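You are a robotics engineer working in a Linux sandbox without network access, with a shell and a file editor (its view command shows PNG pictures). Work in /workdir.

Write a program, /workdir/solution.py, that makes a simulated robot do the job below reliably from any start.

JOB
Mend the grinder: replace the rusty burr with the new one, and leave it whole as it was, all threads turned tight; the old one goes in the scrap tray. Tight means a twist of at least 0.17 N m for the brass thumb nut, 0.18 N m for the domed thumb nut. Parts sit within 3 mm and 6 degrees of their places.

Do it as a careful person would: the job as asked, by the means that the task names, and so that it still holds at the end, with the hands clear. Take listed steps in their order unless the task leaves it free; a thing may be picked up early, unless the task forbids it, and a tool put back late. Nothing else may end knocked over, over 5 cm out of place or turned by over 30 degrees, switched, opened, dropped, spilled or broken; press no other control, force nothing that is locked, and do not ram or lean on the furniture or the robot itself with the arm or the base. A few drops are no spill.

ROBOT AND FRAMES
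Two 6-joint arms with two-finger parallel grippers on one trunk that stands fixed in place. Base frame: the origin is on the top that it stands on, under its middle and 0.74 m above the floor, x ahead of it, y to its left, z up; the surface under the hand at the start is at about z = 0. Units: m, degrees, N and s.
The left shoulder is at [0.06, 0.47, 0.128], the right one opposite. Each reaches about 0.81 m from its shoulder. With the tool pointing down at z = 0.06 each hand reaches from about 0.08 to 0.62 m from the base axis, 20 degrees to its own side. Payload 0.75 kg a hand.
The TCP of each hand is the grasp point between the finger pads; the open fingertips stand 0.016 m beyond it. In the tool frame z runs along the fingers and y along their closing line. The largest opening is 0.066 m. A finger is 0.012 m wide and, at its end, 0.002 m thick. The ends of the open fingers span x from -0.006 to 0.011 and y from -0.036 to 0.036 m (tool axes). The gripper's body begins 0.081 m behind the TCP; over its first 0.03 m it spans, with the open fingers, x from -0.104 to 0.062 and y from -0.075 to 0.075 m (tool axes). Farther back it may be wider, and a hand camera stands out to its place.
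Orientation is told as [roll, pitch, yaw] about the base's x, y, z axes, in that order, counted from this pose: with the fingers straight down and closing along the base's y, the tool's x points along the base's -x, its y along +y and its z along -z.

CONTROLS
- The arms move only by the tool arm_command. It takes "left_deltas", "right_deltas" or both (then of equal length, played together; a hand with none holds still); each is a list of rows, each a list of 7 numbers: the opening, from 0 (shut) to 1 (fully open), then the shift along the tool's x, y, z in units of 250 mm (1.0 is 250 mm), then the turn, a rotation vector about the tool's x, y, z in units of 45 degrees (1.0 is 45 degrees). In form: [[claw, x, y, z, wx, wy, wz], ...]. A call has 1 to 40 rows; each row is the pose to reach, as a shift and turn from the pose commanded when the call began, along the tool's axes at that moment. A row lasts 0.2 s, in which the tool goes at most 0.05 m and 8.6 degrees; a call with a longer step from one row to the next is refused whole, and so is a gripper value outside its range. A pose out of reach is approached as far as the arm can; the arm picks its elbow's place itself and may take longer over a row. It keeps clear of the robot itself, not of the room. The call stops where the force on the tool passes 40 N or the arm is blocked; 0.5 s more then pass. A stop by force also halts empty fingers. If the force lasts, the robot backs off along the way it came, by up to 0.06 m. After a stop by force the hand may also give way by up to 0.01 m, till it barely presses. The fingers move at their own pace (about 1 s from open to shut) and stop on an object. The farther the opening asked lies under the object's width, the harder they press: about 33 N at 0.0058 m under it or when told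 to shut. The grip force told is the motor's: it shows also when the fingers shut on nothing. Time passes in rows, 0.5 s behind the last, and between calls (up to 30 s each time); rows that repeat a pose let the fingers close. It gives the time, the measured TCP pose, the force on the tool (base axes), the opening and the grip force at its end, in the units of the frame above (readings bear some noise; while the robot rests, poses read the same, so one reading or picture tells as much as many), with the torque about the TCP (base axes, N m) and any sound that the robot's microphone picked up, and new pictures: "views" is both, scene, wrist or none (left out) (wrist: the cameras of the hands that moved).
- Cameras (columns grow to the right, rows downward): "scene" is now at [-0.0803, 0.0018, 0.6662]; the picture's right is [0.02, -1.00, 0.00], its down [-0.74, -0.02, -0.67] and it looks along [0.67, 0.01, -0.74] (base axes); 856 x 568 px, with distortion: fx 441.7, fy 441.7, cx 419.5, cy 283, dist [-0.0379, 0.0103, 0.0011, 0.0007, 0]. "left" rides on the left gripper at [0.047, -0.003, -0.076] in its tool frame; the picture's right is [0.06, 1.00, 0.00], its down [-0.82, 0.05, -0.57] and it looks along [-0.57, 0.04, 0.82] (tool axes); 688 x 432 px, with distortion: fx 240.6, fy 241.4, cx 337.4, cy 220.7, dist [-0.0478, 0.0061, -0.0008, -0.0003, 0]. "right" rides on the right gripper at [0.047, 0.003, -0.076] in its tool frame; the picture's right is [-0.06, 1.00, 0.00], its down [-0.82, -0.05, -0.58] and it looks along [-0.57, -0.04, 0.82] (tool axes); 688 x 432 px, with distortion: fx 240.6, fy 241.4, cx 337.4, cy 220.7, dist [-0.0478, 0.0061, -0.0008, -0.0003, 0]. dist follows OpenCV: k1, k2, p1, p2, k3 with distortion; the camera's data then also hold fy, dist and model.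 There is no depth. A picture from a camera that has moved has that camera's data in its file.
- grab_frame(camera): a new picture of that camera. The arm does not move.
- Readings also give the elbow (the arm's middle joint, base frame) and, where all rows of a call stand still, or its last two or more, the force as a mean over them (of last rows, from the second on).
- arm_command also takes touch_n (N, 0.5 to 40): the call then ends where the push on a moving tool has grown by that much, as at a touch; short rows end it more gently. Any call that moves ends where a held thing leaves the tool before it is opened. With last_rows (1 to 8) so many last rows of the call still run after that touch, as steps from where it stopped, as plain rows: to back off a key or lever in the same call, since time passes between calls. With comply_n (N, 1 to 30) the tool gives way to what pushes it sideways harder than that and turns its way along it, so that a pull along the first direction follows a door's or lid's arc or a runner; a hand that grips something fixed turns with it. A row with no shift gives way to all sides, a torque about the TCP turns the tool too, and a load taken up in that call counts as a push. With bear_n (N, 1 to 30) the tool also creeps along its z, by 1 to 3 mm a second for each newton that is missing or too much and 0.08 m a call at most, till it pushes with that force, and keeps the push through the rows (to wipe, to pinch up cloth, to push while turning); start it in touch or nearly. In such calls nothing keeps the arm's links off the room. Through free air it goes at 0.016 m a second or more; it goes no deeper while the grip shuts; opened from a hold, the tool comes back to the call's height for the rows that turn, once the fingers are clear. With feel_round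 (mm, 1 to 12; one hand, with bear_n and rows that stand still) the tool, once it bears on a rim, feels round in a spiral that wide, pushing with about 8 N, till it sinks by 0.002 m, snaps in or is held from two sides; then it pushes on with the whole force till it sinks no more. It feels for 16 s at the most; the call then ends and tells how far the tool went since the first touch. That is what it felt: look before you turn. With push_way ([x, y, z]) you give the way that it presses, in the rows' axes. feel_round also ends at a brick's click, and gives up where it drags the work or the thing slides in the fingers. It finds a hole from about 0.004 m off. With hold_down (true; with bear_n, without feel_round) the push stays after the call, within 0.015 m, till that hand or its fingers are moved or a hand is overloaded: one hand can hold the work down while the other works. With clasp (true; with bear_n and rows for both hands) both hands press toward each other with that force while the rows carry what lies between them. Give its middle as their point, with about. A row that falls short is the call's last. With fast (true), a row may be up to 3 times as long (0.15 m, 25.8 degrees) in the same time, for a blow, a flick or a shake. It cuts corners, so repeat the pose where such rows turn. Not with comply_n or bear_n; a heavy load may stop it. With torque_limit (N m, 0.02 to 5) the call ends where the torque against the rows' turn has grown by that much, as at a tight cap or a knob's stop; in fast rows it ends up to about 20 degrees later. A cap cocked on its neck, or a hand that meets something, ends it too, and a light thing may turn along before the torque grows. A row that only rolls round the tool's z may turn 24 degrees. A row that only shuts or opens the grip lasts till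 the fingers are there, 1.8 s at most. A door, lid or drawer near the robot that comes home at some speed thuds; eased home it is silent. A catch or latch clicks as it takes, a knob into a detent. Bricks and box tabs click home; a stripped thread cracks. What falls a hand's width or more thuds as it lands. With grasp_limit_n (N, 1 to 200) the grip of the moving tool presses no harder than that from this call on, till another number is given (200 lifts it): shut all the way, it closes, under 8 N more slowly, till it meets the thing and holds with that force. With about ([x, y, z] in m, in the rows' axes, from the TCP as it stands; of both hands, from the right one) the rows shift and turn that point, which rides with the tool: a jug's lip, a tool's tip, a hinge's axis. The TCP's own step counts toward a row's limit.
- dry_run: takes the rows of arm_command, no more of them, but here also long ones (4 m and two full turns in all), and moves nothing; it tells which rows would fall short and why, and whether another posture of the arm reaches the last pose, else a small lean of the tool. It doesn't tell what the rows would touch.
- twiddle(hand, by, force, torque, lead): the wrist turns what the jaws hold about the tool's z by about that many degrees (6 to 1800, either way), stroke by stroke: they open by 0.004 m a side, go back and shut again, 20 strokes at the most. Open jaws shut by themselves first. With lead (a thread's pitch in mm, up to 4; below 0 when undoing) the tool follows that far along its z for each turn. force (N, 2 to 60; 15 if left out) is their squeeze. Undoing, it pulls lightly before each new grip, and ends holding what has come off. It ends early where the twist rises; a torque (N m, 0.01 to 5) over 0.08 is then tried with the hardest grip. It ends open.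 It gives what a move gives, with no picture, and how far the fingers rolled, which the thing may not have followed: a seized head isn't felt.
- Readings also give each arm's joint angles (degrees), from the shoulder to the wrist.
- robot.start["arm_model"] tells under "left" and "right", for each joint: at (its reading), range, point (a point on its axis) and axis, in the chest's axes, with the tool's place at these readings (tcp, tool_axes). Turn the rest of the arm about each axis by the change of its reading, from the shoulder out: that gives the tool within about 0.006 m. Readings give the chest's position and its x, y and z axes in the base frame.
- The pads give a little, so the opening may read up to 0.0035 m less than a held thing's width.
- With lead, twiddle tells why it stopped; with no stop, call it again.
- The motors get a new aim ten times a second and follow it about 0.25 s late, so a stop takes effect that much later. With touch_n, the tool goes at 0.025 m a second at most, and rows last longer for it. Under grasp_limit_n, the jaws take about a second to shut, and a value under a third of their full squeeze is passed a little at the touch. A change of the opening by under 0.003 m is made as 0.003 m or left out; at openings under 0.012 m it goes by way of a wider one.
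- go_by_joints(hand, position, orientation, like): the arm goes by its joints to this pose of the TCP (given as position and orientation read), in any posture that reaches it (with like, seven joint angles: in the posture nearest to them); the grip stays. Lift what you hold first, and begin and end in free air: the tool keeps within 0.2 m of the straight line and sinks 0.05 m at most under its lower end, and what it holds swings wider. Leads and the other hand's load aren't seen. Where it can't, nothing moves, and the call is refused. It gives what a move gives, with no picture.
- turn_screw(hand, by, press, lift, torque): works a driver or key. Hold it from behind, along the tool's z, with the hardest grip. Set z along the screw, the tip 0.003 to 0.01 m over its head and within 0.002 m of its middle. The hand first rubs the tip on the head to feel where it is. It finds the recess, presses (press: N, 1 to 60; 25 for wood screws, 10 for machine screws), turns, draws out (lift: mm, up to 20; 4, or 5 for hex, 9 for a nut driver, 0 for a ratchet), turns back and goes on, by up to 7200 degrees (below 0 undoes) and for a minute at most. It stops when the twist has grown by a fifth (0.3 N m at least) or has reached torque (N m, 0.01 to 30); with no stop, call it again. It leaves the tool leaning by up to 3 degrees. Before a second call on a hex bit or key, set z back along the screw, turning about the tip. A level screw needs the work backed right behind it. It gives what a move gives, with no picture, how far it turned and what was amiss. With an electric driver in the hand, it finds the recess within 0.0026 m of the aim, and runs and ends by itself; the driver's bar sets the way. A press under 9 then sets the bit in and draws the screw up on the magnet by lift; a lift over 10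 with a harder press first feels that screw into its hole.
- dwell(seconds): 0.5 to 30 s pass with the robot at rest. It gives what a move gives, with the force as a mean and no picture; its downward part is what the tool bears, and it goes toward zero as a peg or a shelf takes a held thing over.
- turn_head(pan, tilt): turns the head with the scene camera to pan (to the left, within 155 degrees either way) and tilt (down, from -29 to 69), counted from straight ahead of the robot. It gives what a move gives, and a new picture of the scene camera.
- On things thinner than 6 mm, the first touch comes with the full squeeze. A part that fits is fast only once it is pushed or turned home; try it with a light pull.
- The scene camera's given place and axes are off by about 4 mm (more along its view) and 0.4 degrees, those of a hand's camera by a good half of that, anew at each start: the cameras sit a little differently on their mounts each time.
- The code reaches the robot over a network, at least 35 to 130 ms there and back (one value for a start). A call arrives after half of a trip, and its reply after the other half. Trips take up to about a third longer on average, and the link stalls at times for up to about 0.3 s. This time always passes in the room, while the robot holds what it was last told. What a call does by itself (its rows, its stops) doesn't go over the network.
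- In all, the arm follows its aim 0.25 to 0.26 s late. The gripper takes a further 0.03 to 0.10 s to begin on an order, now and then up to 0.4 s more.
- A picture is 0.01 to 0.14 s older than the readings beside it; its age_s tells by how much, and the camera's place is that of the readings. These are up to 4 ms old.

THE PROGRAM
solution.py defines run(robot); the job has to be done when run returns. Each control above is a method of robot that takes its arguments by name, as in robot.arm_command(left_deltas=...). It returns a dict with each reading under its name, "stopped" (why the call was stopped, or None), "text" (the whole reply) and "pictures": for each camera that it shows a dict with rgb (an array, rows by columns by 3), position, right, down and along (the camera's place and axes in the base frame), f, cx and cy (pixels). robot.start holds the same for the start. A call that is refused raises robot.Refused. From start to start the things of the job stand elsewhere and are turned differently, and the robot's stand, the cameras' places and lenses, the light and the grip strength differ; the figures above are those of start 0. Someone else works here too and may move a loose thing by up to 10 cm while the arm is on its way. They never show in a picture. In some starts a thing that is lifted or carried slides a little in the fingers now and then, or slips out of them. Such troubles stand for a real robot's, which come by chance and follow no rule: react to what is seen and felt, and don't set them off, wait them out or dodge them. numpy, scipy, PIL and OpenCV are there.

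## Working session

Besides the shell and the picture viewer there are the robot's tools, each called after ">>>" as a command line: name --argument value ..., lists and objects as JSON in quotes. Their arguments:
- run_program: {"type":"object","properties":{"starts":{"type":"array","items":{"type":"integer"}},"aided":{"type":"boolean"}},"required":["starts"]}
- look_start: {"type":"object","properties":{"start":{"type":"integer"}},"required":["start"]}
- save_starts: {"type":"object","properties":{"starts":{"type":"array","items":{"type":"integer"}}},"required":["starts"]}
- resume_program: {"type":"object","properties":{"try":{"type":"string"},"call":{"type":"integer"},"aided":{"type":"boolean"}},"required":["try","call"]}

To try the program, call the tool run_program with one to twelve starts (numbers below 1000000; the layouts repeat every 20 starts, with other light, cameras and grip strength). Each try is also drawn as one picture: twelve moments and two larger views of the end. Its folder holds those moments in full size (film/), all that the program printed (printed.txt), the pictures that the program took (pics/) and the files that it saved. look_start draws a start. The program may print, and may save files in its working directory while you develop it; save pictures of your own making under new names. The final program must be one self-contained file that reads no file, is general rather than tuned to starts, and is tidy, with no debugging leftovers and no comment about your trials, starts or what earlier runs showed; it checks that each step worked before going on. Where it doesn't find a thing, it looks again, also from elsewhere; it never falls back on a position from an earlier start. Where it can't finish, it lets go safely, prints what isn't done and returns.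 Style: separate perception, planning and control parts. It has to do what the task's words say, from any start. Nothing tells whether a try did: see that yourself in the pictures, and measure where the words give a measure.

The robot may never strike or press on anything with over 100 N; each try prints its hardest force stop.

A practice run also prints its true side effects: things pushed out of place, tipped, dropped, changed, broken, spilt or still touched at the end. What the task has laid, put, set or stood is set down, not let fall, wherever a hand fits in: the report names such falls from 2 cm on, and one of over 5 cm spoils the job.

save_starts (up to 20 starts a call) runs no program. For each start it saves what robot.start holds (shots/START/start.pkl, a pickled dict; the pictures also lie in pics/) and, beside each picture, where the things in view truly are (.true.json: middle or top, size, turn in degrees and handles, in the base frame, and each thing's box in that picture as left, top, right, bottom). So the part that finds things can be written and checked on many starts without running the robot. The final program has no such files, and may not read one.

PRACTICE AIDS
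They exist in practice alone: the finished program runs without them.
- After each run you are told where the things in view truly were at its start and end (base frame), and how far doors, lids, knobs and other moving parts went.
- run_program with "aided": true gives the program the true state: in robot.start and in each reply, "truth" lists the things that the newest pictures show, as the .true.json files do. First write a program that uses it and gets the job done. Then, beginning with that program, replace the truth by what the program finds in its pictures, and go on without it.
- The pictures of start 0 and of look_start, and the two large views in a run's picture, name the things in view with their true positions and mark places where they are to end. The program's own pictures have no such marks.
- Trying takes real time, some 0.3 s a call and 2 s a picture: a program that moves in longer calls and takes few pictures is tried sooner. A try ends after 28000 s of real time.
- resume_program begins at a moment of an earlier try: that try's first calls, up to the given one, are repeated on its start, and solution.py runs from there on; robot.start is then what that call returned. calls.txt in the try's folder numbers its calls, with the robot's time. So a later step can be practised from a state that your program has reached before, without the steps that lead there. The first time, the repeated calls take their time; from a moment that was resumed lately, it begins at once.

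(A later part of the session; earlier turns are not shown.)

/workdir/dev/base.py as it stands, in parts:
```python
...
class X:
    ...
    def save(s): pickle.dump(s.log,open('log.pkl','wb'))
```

View /workdir/pics/z.png

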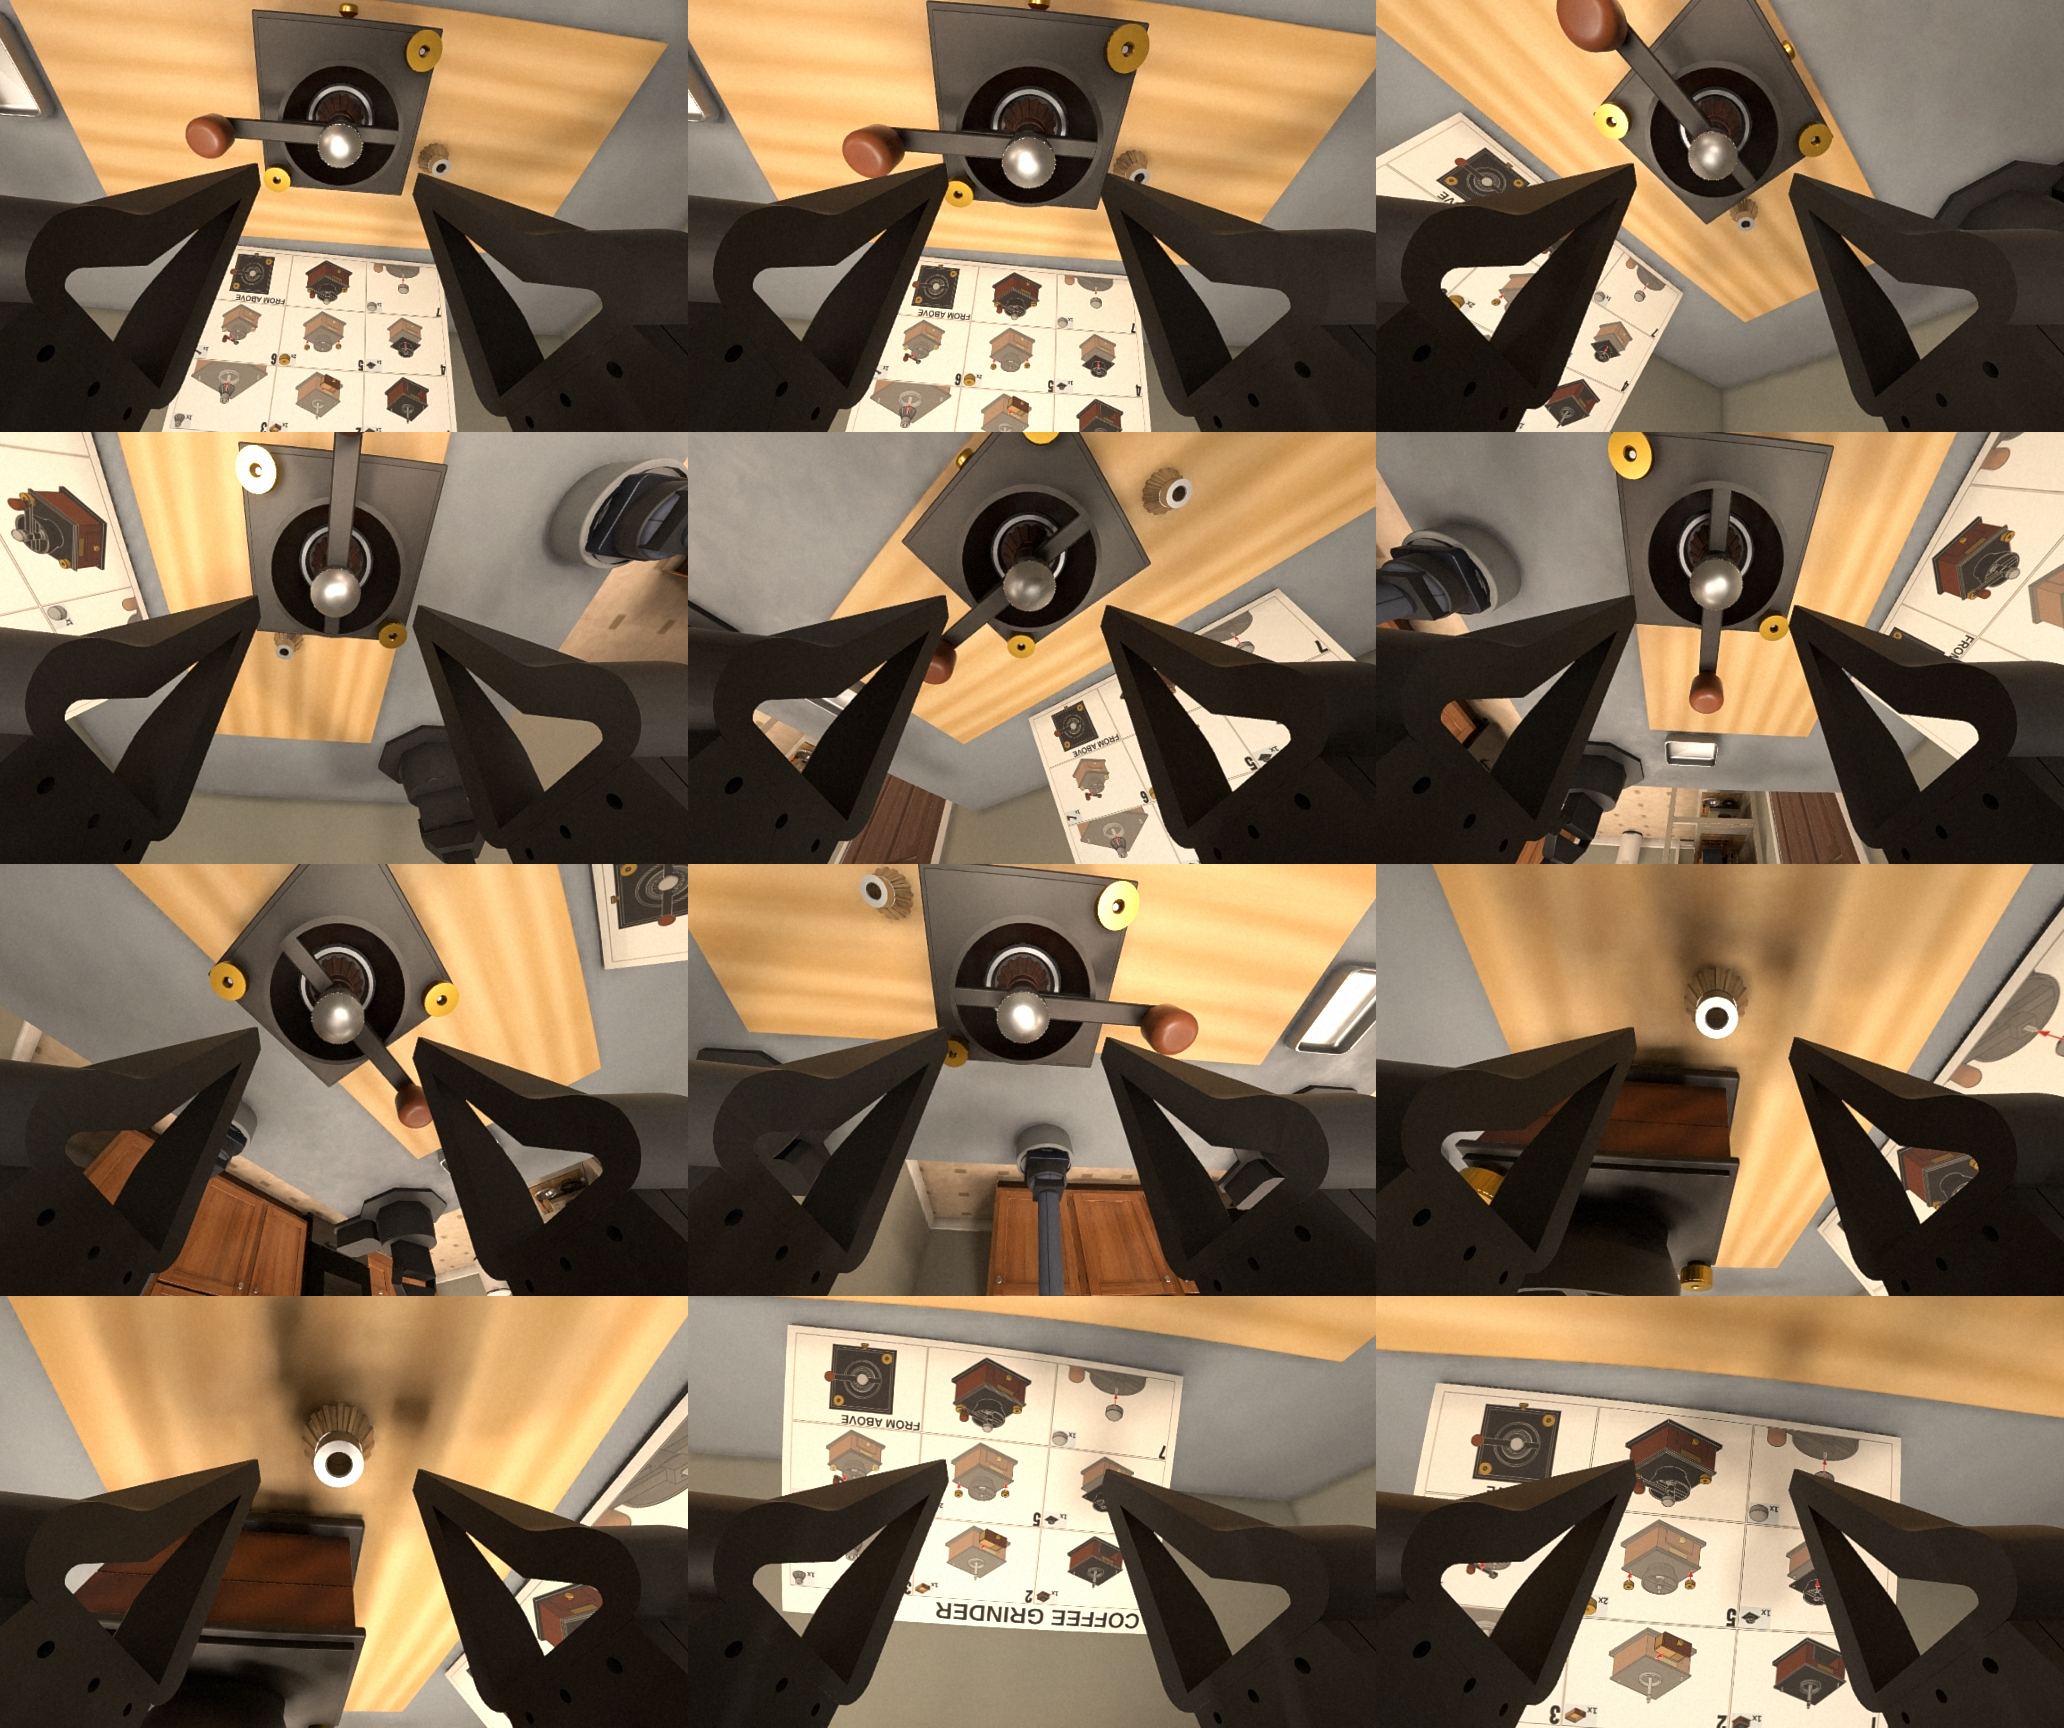

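```bash
cd /workdir/dev; cat > vis.py <<'E'
import numpy as np, cv2, pickle
from scipy.spatial.transform import Rotation as Rot
from scipy.ndimage import map_coordinates
R0=np.diag([-1.,1,-1])
def rpy(r,p,y): return Rot.from_euler('xyz',[r,p,y],degrees=True).as_matrix()@R0
def ortho(M):
    u,s,v=np.linalg.svd(M); return u@v
class Cam:
    def __init__(s,p):
        s.rgb=p['rgb']; s.c=np.array(p['position'],float); s.R=ortho(np.array([p['right'],p['down'],p['along']],float).T)
        s.fx=p['f']; s.fy=p.get('fy',p['f']); s.cx=p['cx']; s.cy=p['cy']; s.d=np.array(p.get('dist',np.zeros(5)),float)
    def proj(s,P,c=None,R=None):
        q=(np.asarray(P,float)-(s.c if c is None else c))@(s.R if R is None else R)
        z=np.maximum(q[...,2],1e-4); x=q[...,0]/z; y=q[...,1]/z; r=np.minimum(x*x+y*y,4); k1,k2,p1,p2,k3=s.d
        g=1+r*(k1+r*(k2+r*k3))
        return np.stack([s.fx*(x*g+2*p1*x*y+p2*(r+2*x*x))+s.cx,s.fy*(y*g+p1*(r+2*y*y)+2*p2*x*y)+s.cy],-1)
    def ray(s,uv):
        K=np.array([[s.fx,0,s.cx],[0,s.fy,s.cy],[0,0,1]])
        n=cv2.undistortPointsIter(np.asarray(uv,float).reshape(-1,1,2),K,s.d,None,None,(3,30,1e-9)).reshape(-1,2)
        return np.c_[n,np.ones(len(n))]@s.R.T
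    def onz(s,uv,z):
        r=s.ray(uv); return s.c+r*((z-s.c[2])/r[:,2])[:,None]
    def topview(s,ctr,z,half,res=0.00025):
        a=np.arange(-half,half,res); X,Y=np.meshgrid(-a,-a,indexing='ij')
        uv=s.proj(np.stack([X+ctr[0],Y+ctr[1],np.full_like(X,z)],-1)).astype(np.float32)
        return cv2.remap(s.rgb,uv[...,0],uv[...,1],cv2.INTER_CUBIC)
def circ(c,r,n=60):
    a=np.linspace(0,2*np.pi,n,endpoint=False); return np.array(c)+r*np.c_[np.cos(a),np.sin(a),0*a]
def rect(c,hx,hy,n=20):
    t=np.linspace(-1,1,n)[:,None]; c=np.array(c)
    return np.vstack([c+[hx,0,0]+t*[0,hy,0],c-[hx,0,0]+t*[0,hy,0],c+[0,hy,0]+t*[hx,0,0],c-[0,hy,0]+t*[hx,0,0]])
def draw(cam,pts,k=2,roi=None,gam=1):
    im=cam.rgb[...,::-1]
    if gam!=1: im=(255*(im/255.)**gam).astype(np.uint8)
    im=cv2.resize(im,None,fx=k,fy=k,interpolation=cv2.INTER_CUBIC)
    for P in pts:
        for u,v in (cam.proj(P) if np.shape(P)[-1]==3 else P):
            if 0<=u<2000 and 0<=v<2000: cv2.circle(im,(int(round((u+.5)*k-.5)),int(round((v+.5)*k-.5))),1,(0,255,0),-1)
    if roi: im=im[roi[1]*k:roi[3]*k,roi[0]*k:roi[2]*k]
    return im
def load(run):
    L=pickle.load(open(f'/workdir/runs/{run}/log.pkl','rb')); out=[]
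    for t,d in L:
        for n,p in (d.get('pictures') or {}).items():
            c=Cam(p); c.name=n; c.tag=t; c.state=d.get('state',d); c.truth=d.get('truth'); out.append(c)
    return out
def grid(ims,n,path='/workdir/pics/z.png'):
    h=max(i.shape[0] for i in ims); w=max(i.shape[1] for i in ims)
    ims=[cv2.copyMakeBorder(i,0,h-i.shape[0],0,w-i.shape[1],cv2.BORDER_CONSTANT) for i in ims]
    while len(ims)%n: ims.append(ims[0]*0)
    cv2.imwrite(path,np.vstack([np.hstack(ims[i:i+n]) for i in range(0,len(ims),n)]))
E
python3 - <<'E'
from vis import *
C=load('002_start4'); g=np.array([.295,.06,0])
M=[rect(g+[0,0,.101],.069,.069),rect([.355,.06,.012],.16,.36,50),circ(g+[-.057,.057,.117],.012,20),circ(g+[.057,-.057,.117],.012,20),circ(g+[0,0,.175],.014,20),circ([.352,.191,.047],.011,20)]
grid([draw(C[i],M,2,(130,0,560,260),.6) for i in (3,5,9,11)],2)
for i in (3,5,9,11):
    s=C[i].state; R=rpy(*s['left_orientation']); print((C[i].c-s['left_position'])@R, (R.T@C[i].R).round(4).tolist())
E
```

```text
[ 0.04702052 -0.00363338 -0.07685239] [[0.0598, -0.8172, -0.5732], [0.9982, 0.0495, 0.0336], [0.0009, -0.5742, 0.8187]]
[ 0.04706022 -0.00429063 -0.07686596] [[0.0593, -0.8171, -0.5735], [0.9982, 0.0486, 0.034], [0.0001, -0.5745, 0.8185]]
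[ 0.04721773 -0.00423477 -0.07705098] [[0.0589, -0.8169, -0.5737], [0.9983, 0.0482, 0.0339], [-0.0001, -0.5747, 0.8184]]
[ 0.04724726 -0.00391684 -0.07696938] [[0.0599, -0.8168, -0.5738], [0.9982, 0.0495, 0.0338], [0.0008, -0.5748, 0.8183]]
```

View /workdir/pics/z.png

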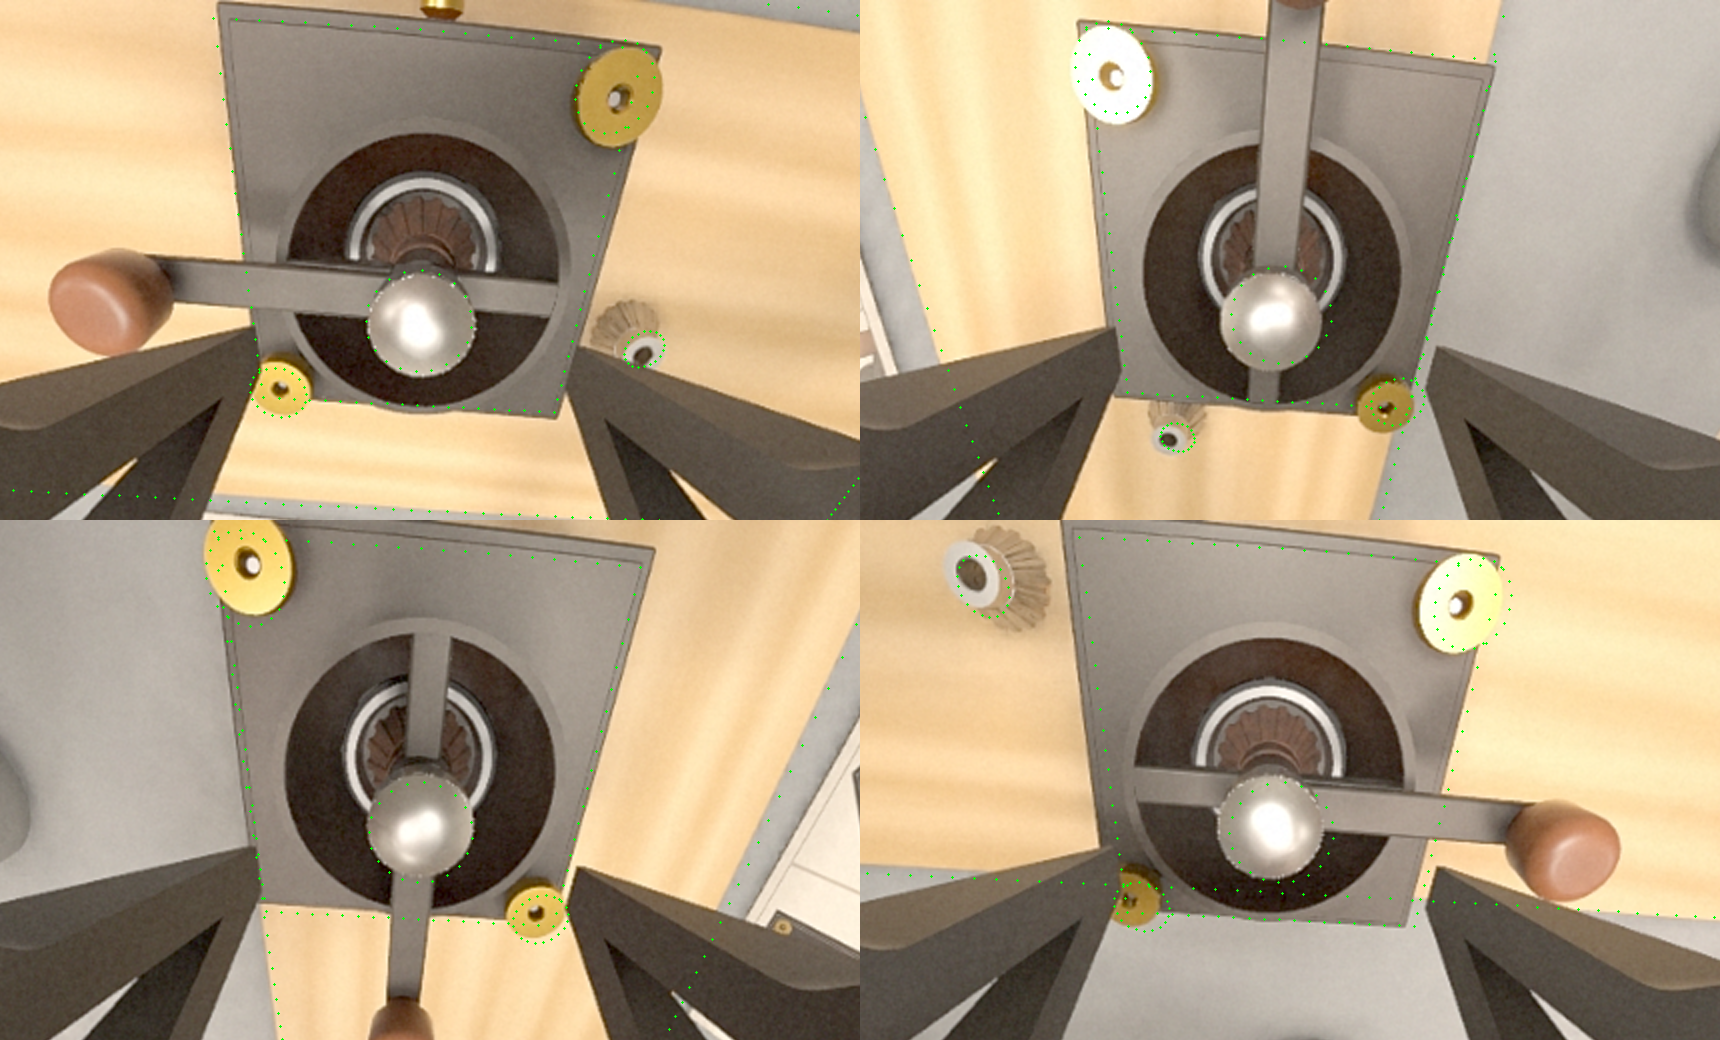

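```bash
cd /workdir/dev; cat > fit.py <<'E'
from vis import *
from scipy.optimize import least_squares
def ring(c,r,n=48):
    a=np.linspace(0,2*np.pi,n,endpoint=False)
    return np.array(c)+r*np.c_[np.cos(a),np.sin(a),0*a], np.c_[-np.sin(a),np.cos(a),0*a]
def line(a,b,n):
    a=np.array(a,float);b=np.array(b,float); t=(np.arange(n)+.5)[:,None]/n
    return a+t*(b-a), np.tile((b-a)/np.linalg.norm(b-a),(n,1))
def square(c,hx,hy,n=24):
    k=[np.array(c)+[sx*hx,sy*hy,0] for sx,sy in((1,1),(-1,1),(-1,-1),(1,-1))]
    return cat([line(k[i],k[(i+1)%4],n) for i in range(4)])
def cat(L): return np.vstack([l[0] for l in L]),np.vstack([l[1] for l in L])
def prep(cam):
    if not hasattr(cam,'f'):
        cam.f=cv2.GaussianBlur(cam.rgb.astype(np.float32),(0,0),0.6)
def measure(cam,P,T,rng,pol=None,mask=None):
    prep(cam)
    uv=cam.proj(P); t=cam.proj(P+T*1e-4)-uv; t/=np.linalg.norm(t,axis=1)[:,None]+1e-12; n=np.c_[t[:,1],-t[:,0]]
    s=np.arange(-rng-1,rng+1.01,0.25)
    prof=0
    for o in(-1,0,1):
        q=(uv[:,None]+s[None,:,None]*n[:,None]+o*t[:,None]).astype(np.float32)
        prof=prof+cv2.remap(cam.f,q[...,0],q[...,1],cv2.INTER_CUBIC,borderMode=cv2.BORDER_REPLICATE)/3
    g=(prof[:,4:]-prof[:,:-4]); m=np.linalg.norm(g,axis=2); s=s[2:-2]
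    if pol is not None: m=np.where(g.sum(2)*pol[:,None]<0,0,m)
    k=np.argmax(m*(1-0.3*np.abs(s)/rng),1); k=np.clip(k,1,len(s)-2); i=np.arange(len(P))
    w=np.clip(m-0.6*m[i,k][:,None],0,None)*(np.abs(s[None]-s[k][:,None])<1.6)
    off=(w*s).sum(1)/(w.sum(1)+1e-9)
    H,W=cam.rgb.shape[:2]
    ok=(m[i,k]>5)&(uv[:,0]>4)&(uv[:,0]<W-5)&(uv[:,1]>4)&(uv[:,1]<H-5)&(((P-cam.c)@cam.R[:,2])>0.02)&(np.abs(off)<rng)
    if mask is not None: ok&=~mask[np.clip(uv[:,1].astype(int),0,H-1),np.clip(uv[:,0].astype(int),0,W-1)]
    return uv+off[:,None]*n,n,ok
def occl(c,P,cyls,boxes):
    d=P-c; hid=np.zeros(len(P),bool)
    for (x,y,r,z0,z1) in cyls:
        for z in np.linspace(z0,z1,6):
            t=(z-c[2])/d[:,2]; q=c+d*t[:,None]
            hid|=(t>0)&(z>P[:,2]+0.0015)&(np.hypot(q[:,0]-x,q[:,1]-y)<r)
    for (x,y,hx,hy,z0,z1) in boxes:
        for z in np.linspace(z0,z1,6):
            t=(z-c[2])/d[:,2]; q=c+d*t[:,None]
            hid|=(t>0)&(z>P[:,2]+0.0015)&(abs(q[:,0]-x)<hx)&(abs(q[:,1]-y)<hy)
    return hid
E
python3 - <<'E'
from fit import *
import pickle
# mean picture of each hand camera -> finger masks
for h in('left','right'):
    A=[pickle.load(open(f'/workdir/shots/{s}/start.pkl','rb'))['pictures'][h]['rgb'] for s in range(20)]
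    np.save(h+'_stack.npy',np.array(A))
A=np.load('left_stack.npy');B=np.load('right_stack.npy')
C=load('002_start4')
ims=[(255*(np.median(X,0)/255)**.5).astype(np.uint8)[...,::-1] for X in(A,B)]+[(255*(C[i].rgb/255)**.5).astype(np.uint8)[...,::-1] for i in (17,18,19,20)]
grid(ims,2)
for i in (17,18,19,20): print(C[i].state['left_grip_width'])
E
```

```text
0.0459
0.026
0.013
0.0
```

View /workdir/pics/z.png

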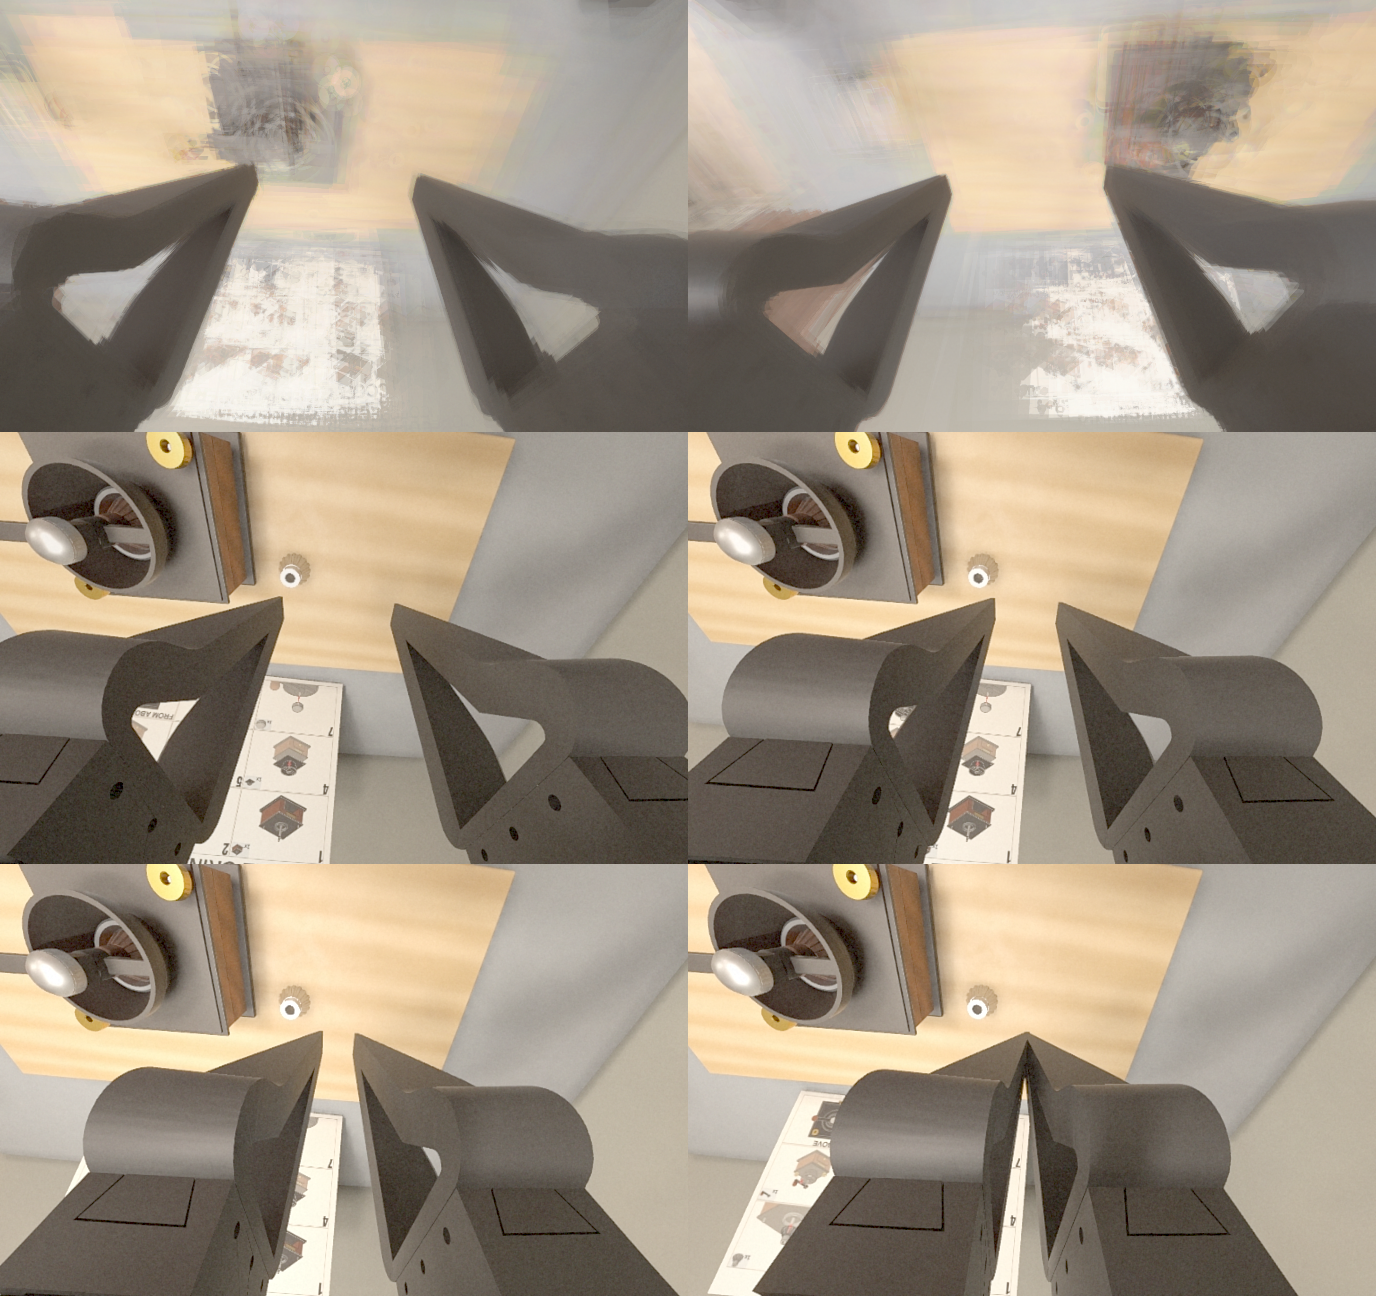

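```bash
cd /workdir/dev; cat > ba1.py <<'E'
from fit import *
C=load('002_start4')[1:17]; g=np.array([.295,.06,0])
def fmask(cam):
    m=np.zeros(cam.rgb.shape[:2],np.uint8)
    cv2.fillPoly(m,[np.array([(0,185),(100,185),(262,155),(270,185),(165,432),(0,432)]),np.array([(688,220),(570,220),(412,165),(404,195),(495,432),(688,432)])],1); return m>0
par=dict(top=.072,topz=.097,rin=.040,rinz=.146,nut=.012,nutz=.117)
def model(p):
    return [square([.355,.06,.012],.16,.36,50),square(g+[0,0,p['topz']],p['top'],p['top'],30),ring(g+[0,0,p['rinz']],p['rin'],60),cat([ring(g+[s*.057,-s*.057,p['nutz']],p['nut'],24) for s in(1,-1)])]
POL=[-1,1,1,-1]
cyl=[(.295,.06,.045,.125,.146),(.295,.06,.015,.15,.183),(.295,-.023,.014,.16,.187),(.238,.117,.013,.101,.117),(.352,.003,.013,.101,.117)]
box=[(.295,.06,.08,.08,.012,.02),(.295,.06,.072,.072,.02,.097),(.295,.02,.008,.045,.158,.163)]
for c in C: c.c0=c.c.copy(); c.R0=c.R.copy(); c.mask=fmask(c)
keys=['top','rin','rinz','nut','topz']
for it,rng in enumerate((10,8,5,3,3,2,2)):
    M=model(par); P,T=cat(M); pol=np.concatenate([np.full(len(m[0]),s) for m,s in zip(M,POL)])
    obs=[]
    for c in C:
        q,n,ok=measure(c,P,T,rng,pol,c.mask); ok&=~occl(c.c,P,cyl,box); obs.append((q,n,ok))
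    free=keys if it>=2 else []
    def res(x):
        p=dict(par); p.update({k:par[k]+x[i]*1e-3 for i,k in enumerate(free)}); P,_=cat(model(p)); r=[]
        for j,(c,(q,n,ok)) in enumerate(zip(C,obs)):
            y=x[len(free)+6*j:][:6]
            r.append(((c.proj(P[ok],c.c+y[:3]*1e-3,Rot.from_rotvec(y[3:]*.01).as_matrix()@c.R)-q[ok])*n[ok]).sum(1))
        return np.concatenate(r+[x*0.01])
    o=least_squares(res,np.zeros(len(free)+6*len(C)),loss='cauchy',f_scale=max(.3,rng/4),max_nfev=12); x=o.x
    par.update({k:par[k]+x[i]*1e-3 for i,k in enumerate(free)})
    for j,c in enumerate(C):
        y=x[len(free)+6*j:][:6]; c.c=c.c+y[:3]*1e-3; c.R=Rot.from_rotvec(y[3:]*.01).as_matrix()@c.R
    print(rng,np.median(abs(o.fun)),{k:round(v,4) for k,v in par.items()})
for c in C:
    s=c.state; D=c.R@c.R0.T; tcp=np.array(s['left_position']); 
    print(s['left_position'],s['left_orientation'],'dtcp',((c.c+D@(tcp-c.c0)-tcp)*1e3).round(1),'drot',Rot.from_matrix(D).as_rotvec(degrees=True).round(2))
pickle.dump(C,open('C1.pkl','wb'))
grid([draw(C[i],[m[0] for m in model(par)],2,(130,0,560,260),.6) for i in (2,4,8,15)],2)
E
python3 ba1.py
```

```text
10 1.5994927073221028 {'top': 0.072, 'topz': 0.097, 'rin': 0.04, 'rinz': 0.146, 'nut': 0.012, 'nutz': 0.117}
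8 0.8609070825470546 {'top': 0.072, 'topz': 0.097, 'rin': 0.04, 'rinz': 0.146, 'nut': 0.012, 'nutz': 0.117}
5 0.4562983116941366 {'top': np.float64(0.0716), 'topz': np.float64(0.0969), 'rin': np.float64(0.0415), 'rinz': np.float64(0.1482), 'nut': np.float64(0.0132), 'nutz': 0.117}
3 0.32141224378267336 {'top': np.float64(0.0715), 'topz': np.float64(0.0972), 'rin': np.float64(0.0421), 'rinz': np.float64(0.1483), 'nut': np.float64(0.0135), 'nutz': 0.117}
3 0.3267740377478069 {'top': np.float64(0.0715), 'topz': np.float64(0.0971), 'rin': np.float64(0.0431), 'rinz': np.float64(0.1475), 'nut': np.float64(0.0137), 'nutz': 0.117}
2 0.2858487182197027 {'top': np.float64(0.0713), 'topz': np.float64(0.0977), 'rin': np.float64(0.0434), 'rinz': np.float64(0.1486), 'nut': np.float64(0.0136), 'nutz': 0.117}
2 0.2696935766535473 {'top': np.float64(0.0712), 'topz': np.float64(0.0979), 'rin': np.float64(0.044), 'rinz': np.float64(0.1482), 'nut': np.float64(0.0135), 'nutz': 0.117}
[0.2965, 0.0589, 0.3009] [-0.1, -0.1, 0.2] dtcp [2.5 1.2 0.3] drot [-0.84  0.52  1.26]
[0.294, 0.0604, 0.2508] [0.0, 0.0, -0.1] dtcp [ 0.1  0.8 -4. ] drot [-0.38  0.11  1.34]
[0.2945, 0.0602, 0.2201] [-0.2, -0.2, -0.2] dtcp [1.2 0.1 1.2] drot [-0.82  0.45  1.3 ]
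[0.2943, 0.0614, 0.2311] [-0.7, 0.1, 45.2] dtcp [1.7 2.1 2.7] drot [-1.22  0.93  1.36]
[0.2951, 0.0589, 0.228] [-0.1, 0.4, 90.3] dtcp [-4.   1.6  3. ] drot [-1.59 -0.03  1.01]
[0.2949, 0.06, 0.223] [0.1, 0.0, 45.3] dtcp [1.6 1.3 1.4] drot [-1.04  0.72  1.44]
[0.2945, 0.0609, 0.2233] [0.4, 0.2, -0.4] dtcp [1.1 0.3 1. ] drot [-0.81  0.4   1.32]
[0.2957, 0.0596, 0.2254] [0.1, -0.2, -45.0] dtcp [-2.3  0.3 -4.9] drot [-0.95 -0.91  1.08]
[0.2953, 0.0596, 0.2242] [-0.2, -0.2, -90.2] dtcp [-0.4  1.3 -0.2] drot [-0.79 -0.46  1.54]
[0.2951, 0.0607, 0.2239] [-0.3, 0.1, -134.9] dtcp [-2.2 -4.7  2.2] drot [-0.23 -0.3   1.76]
[0.2944, 0.0602, 0.224] [-0.2, -0.1, 179.7] dtcp [-3.5 -2.9  0.9] drot [-0.84 -0.49  1.15]
[0.294, 0.0594, 0.226] [0.0, -0.1, -90.0] dtcp [-0.1  1.7 -0. ] drot [-0.86 -0.36  1.53]
[0.2952, 0.0598, 0.2225] [0.1, 0.1, 0.0] dtcp [1.3 0.2 1.1] drot [-0.82  0.39  1.32]
[0.3513, 0.1914, 0.1496] [0.1, -0.1, -90.2] dtcp [3.3 4.1 0.8] drot [-1.36  0.28  0.44]
[0.3514, 0.1915, 0.0968] [-0.3, 0.3, -90.0] dtcp [1.2 6.3 1.5] drot [-1.19 -0.03  0.41]
[0.3524, 0.191, 0.0745] [0.0, 0.0, -90.0] dtcp [-0.9  8.4  1.4] drot [-1.14 -0.62  1.41]
```

View /workdir/pics/z.png

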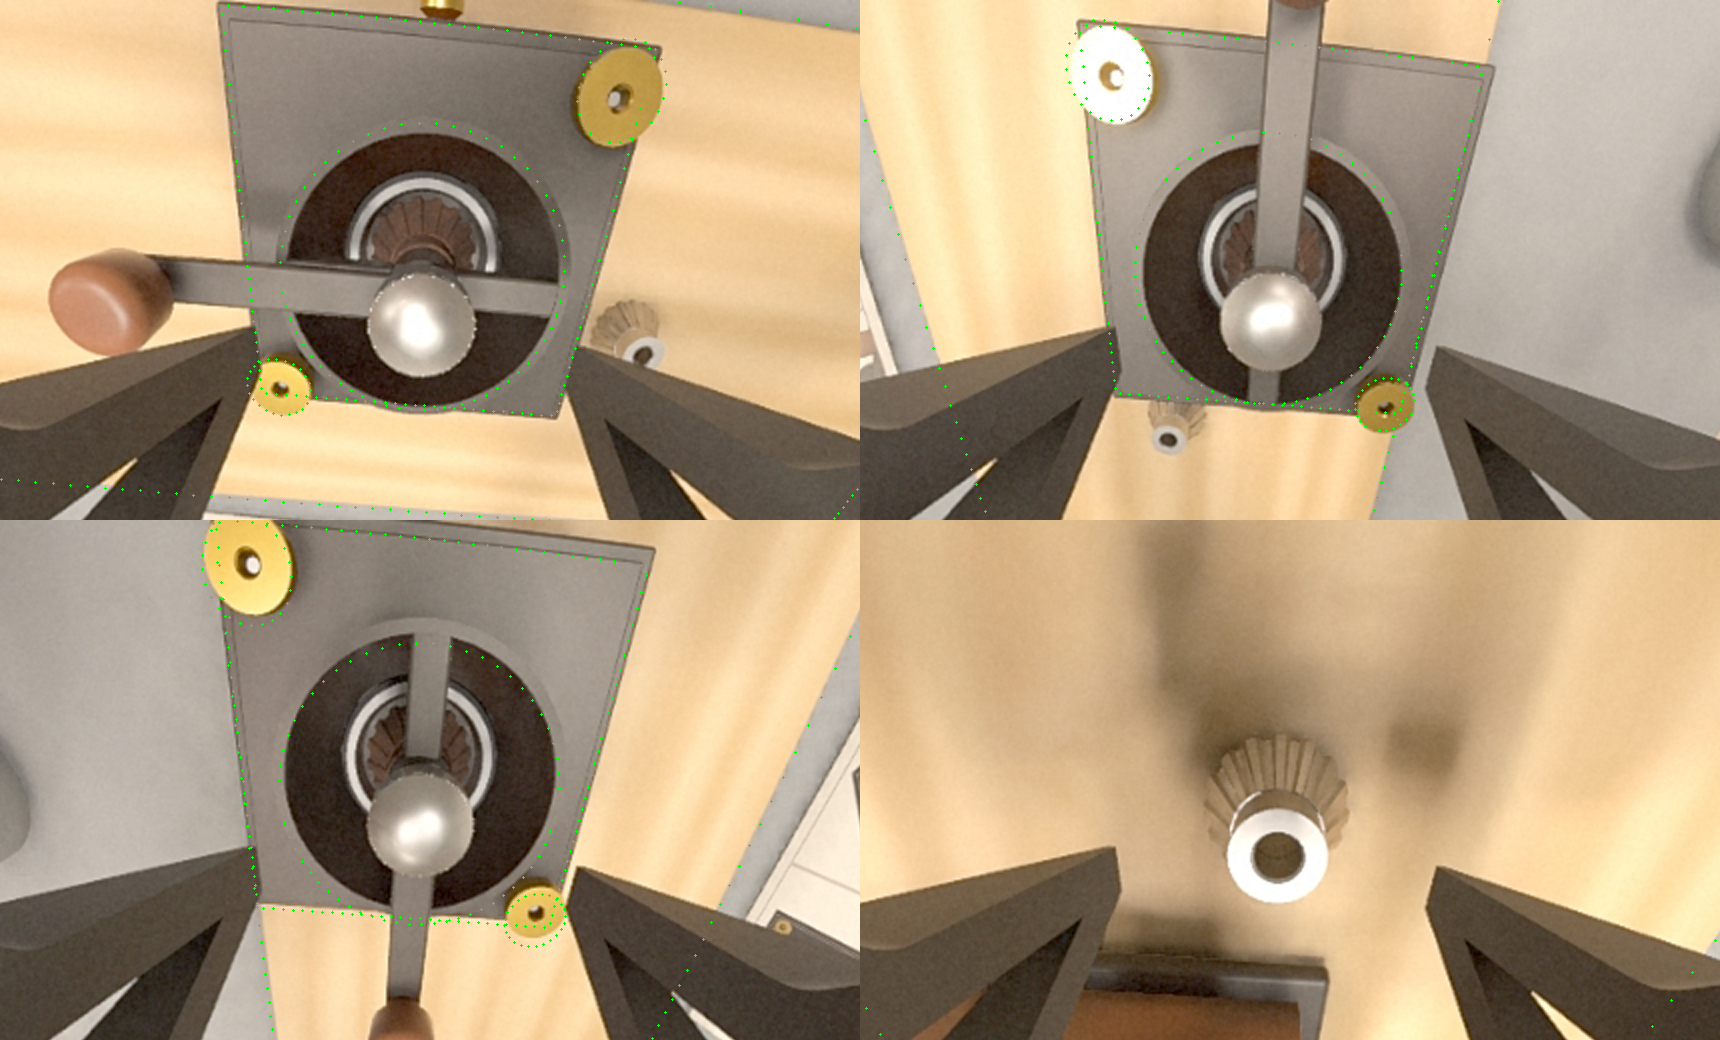

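```bash
cd /workdir/dev; sed -i 's/n=np.c_\[t\[:,1\],-t\[:,0\]\]/n=np.c_[-t[:,1],t[:,0]]/' fit.py; sed -i 's/round(v,4)/round(float(v),4)/; s/(10,8,5,3,3,2,2)/(12,10,8,5,3,3,2,2)/; s/top=.072/top=.073/' ba1.py; python3 ba1.py
```

```text
12 0.7629476920860786 {'top': 0.073, 'topz': 0.097, 'rin': 0.04, 'rinz': 0.146, 'nut': 0.012, 'nutz': 0.117}
10 0.7592019579101765 {'top': 0.073, 'topz': 0.097, 'rin': 0.04, 'rinz': 0.146, 'nut': 0.012, 'nutz': 0.117}
8 0.12545002064513888 {'top': 0.074, 'topz': 0.0975, 'rin': 0.0435, 'rinz': 0.146, 'nut': 0.013, 'nutz': 0.117}
5 0.11406034486128147 {'top': 0.074, 'topz': 0.0974, 'rin': 0.0435, 'rinz': 0.1461, 'nut': 0.013, 'nutz': 0.117}
3 0.10304585475460384 {'top': 0.0741, 'topz': 0.0972, 'rin': 0.0435, 'rinz': 0.146, 'nut': 0.0129, 'nutz': 0.117}
3 0.1028790566691873 {'top': 0.0741, 'topz': 0.0972, 'rin': 0.0435, 'rinz': 0.146, 'nut': 0.0129, 'nutz': 0.117}
2 0.09643504554865864 {'top': 0.0742, 'topz': 0.097, 'rin': 0.0435, 'rinz': 0.146, 'nut': 0.0129, 'nutz': 0.117}
2 0.09569113440314427 {'top': 0.0742, 'topz': 0.097, 'rin': 0.0435, 'rinz': 0.146, 'nut': 0.0129, 'nutz': 0.117}
[0.2965, 0.0589, 0.3009] [-0.1, -0.1, 0.2] dtcp [-0.9  0.8  3.7] drot [-0.81 -0.03  1.46]
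[0.294, 0.0604, 0.2508] [0.0, 0.0, -0.1] dtcp [-1.2  0.   3.6] drot [-0.79 -0.06  1.43]
[0.2945, 0.0602, 0.2201] [-0.2, -0.2, -0.2] dtcp [-1.3 -0.1  3.6] drot [-0.8  -0.07  1.43]
[0.2943, 0.0614, 0.2311] [-0.7, 0.1, 45.2] dtcp [-2.2 -0.2  3.4] drot [-0.87 -0.    1.42]
[0.2951, 0.0589, 0.228] [-0.1, 0.4, 90.3] dtcp [-2.8 -1.6  3.6] drot [-0.91 -0.02  1.41]
[0.2949, 0.06, 0.223] [0.1, 0.0, 45.3] dtcp [-2.4 -0.4  3.6] drot [-0.83 -0.02  1.41]
[0.2945, 0.0609, 0.2233] [0.4, 0.2, -0.4] dtcp [-1.4  0.1  3.5] drot [-0.79 -0.07  1.42]
[0.2957, 0.0596, 0.2254] [0.1, -0.2, -45.0] dtcp [-0.5 -0.4  3.6] drot [-0.76 -0.13  1.31]
[0.2953, 0.0596, 0.2242] [-0.2, -0.2, -90.2] dtcp [-0.1 -1.4  3.1] drot [-0.78 -0.27  1.29]
[0.2951, 0.0607, 0.2239] [-0.3, 0.1, -134.9] dtcp [-0.6 -2.   3.4] drot [-0.84 -0.17  1.42]
[0.2944, 0.0602, 0.224] [-0.2, -0.1, 179.7] dtcp [-1.2 -2.6  3.4] drot [-0.89 -0.04  1.39]
[0.294, 0.0594, 0.226] [0.0, -0.1, -90.0] dtcp [-0.1 -1.1  3.5] drot [-0.8  -0.24  1.29]
[0.2952, 0.0598, 0.2225] [0.1, 0.1, 0.0] dtcp [-1.2 -0.   3.5] drot [-0.79 -0.08  1.43]
[0.3513, 0.1914, 0.1496] [0.1, -0.1, -90.2] dtcp [1.  6.2 3.4] drot [-0.76 -0.26  1.2 ]
[0.3514, 0.1915, 0.0968] [-0.3, 0.3, -90.0] dtcp [0.5 6.7 2.8] drot [-0.72 -0.31  1.2 ]
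[0.3524, 0.191, 0.0745] [0.0, 0.0, -90.0] dtcp [0.6 7.3 2.5] drot [-0.71 -0.28  1.15]
```

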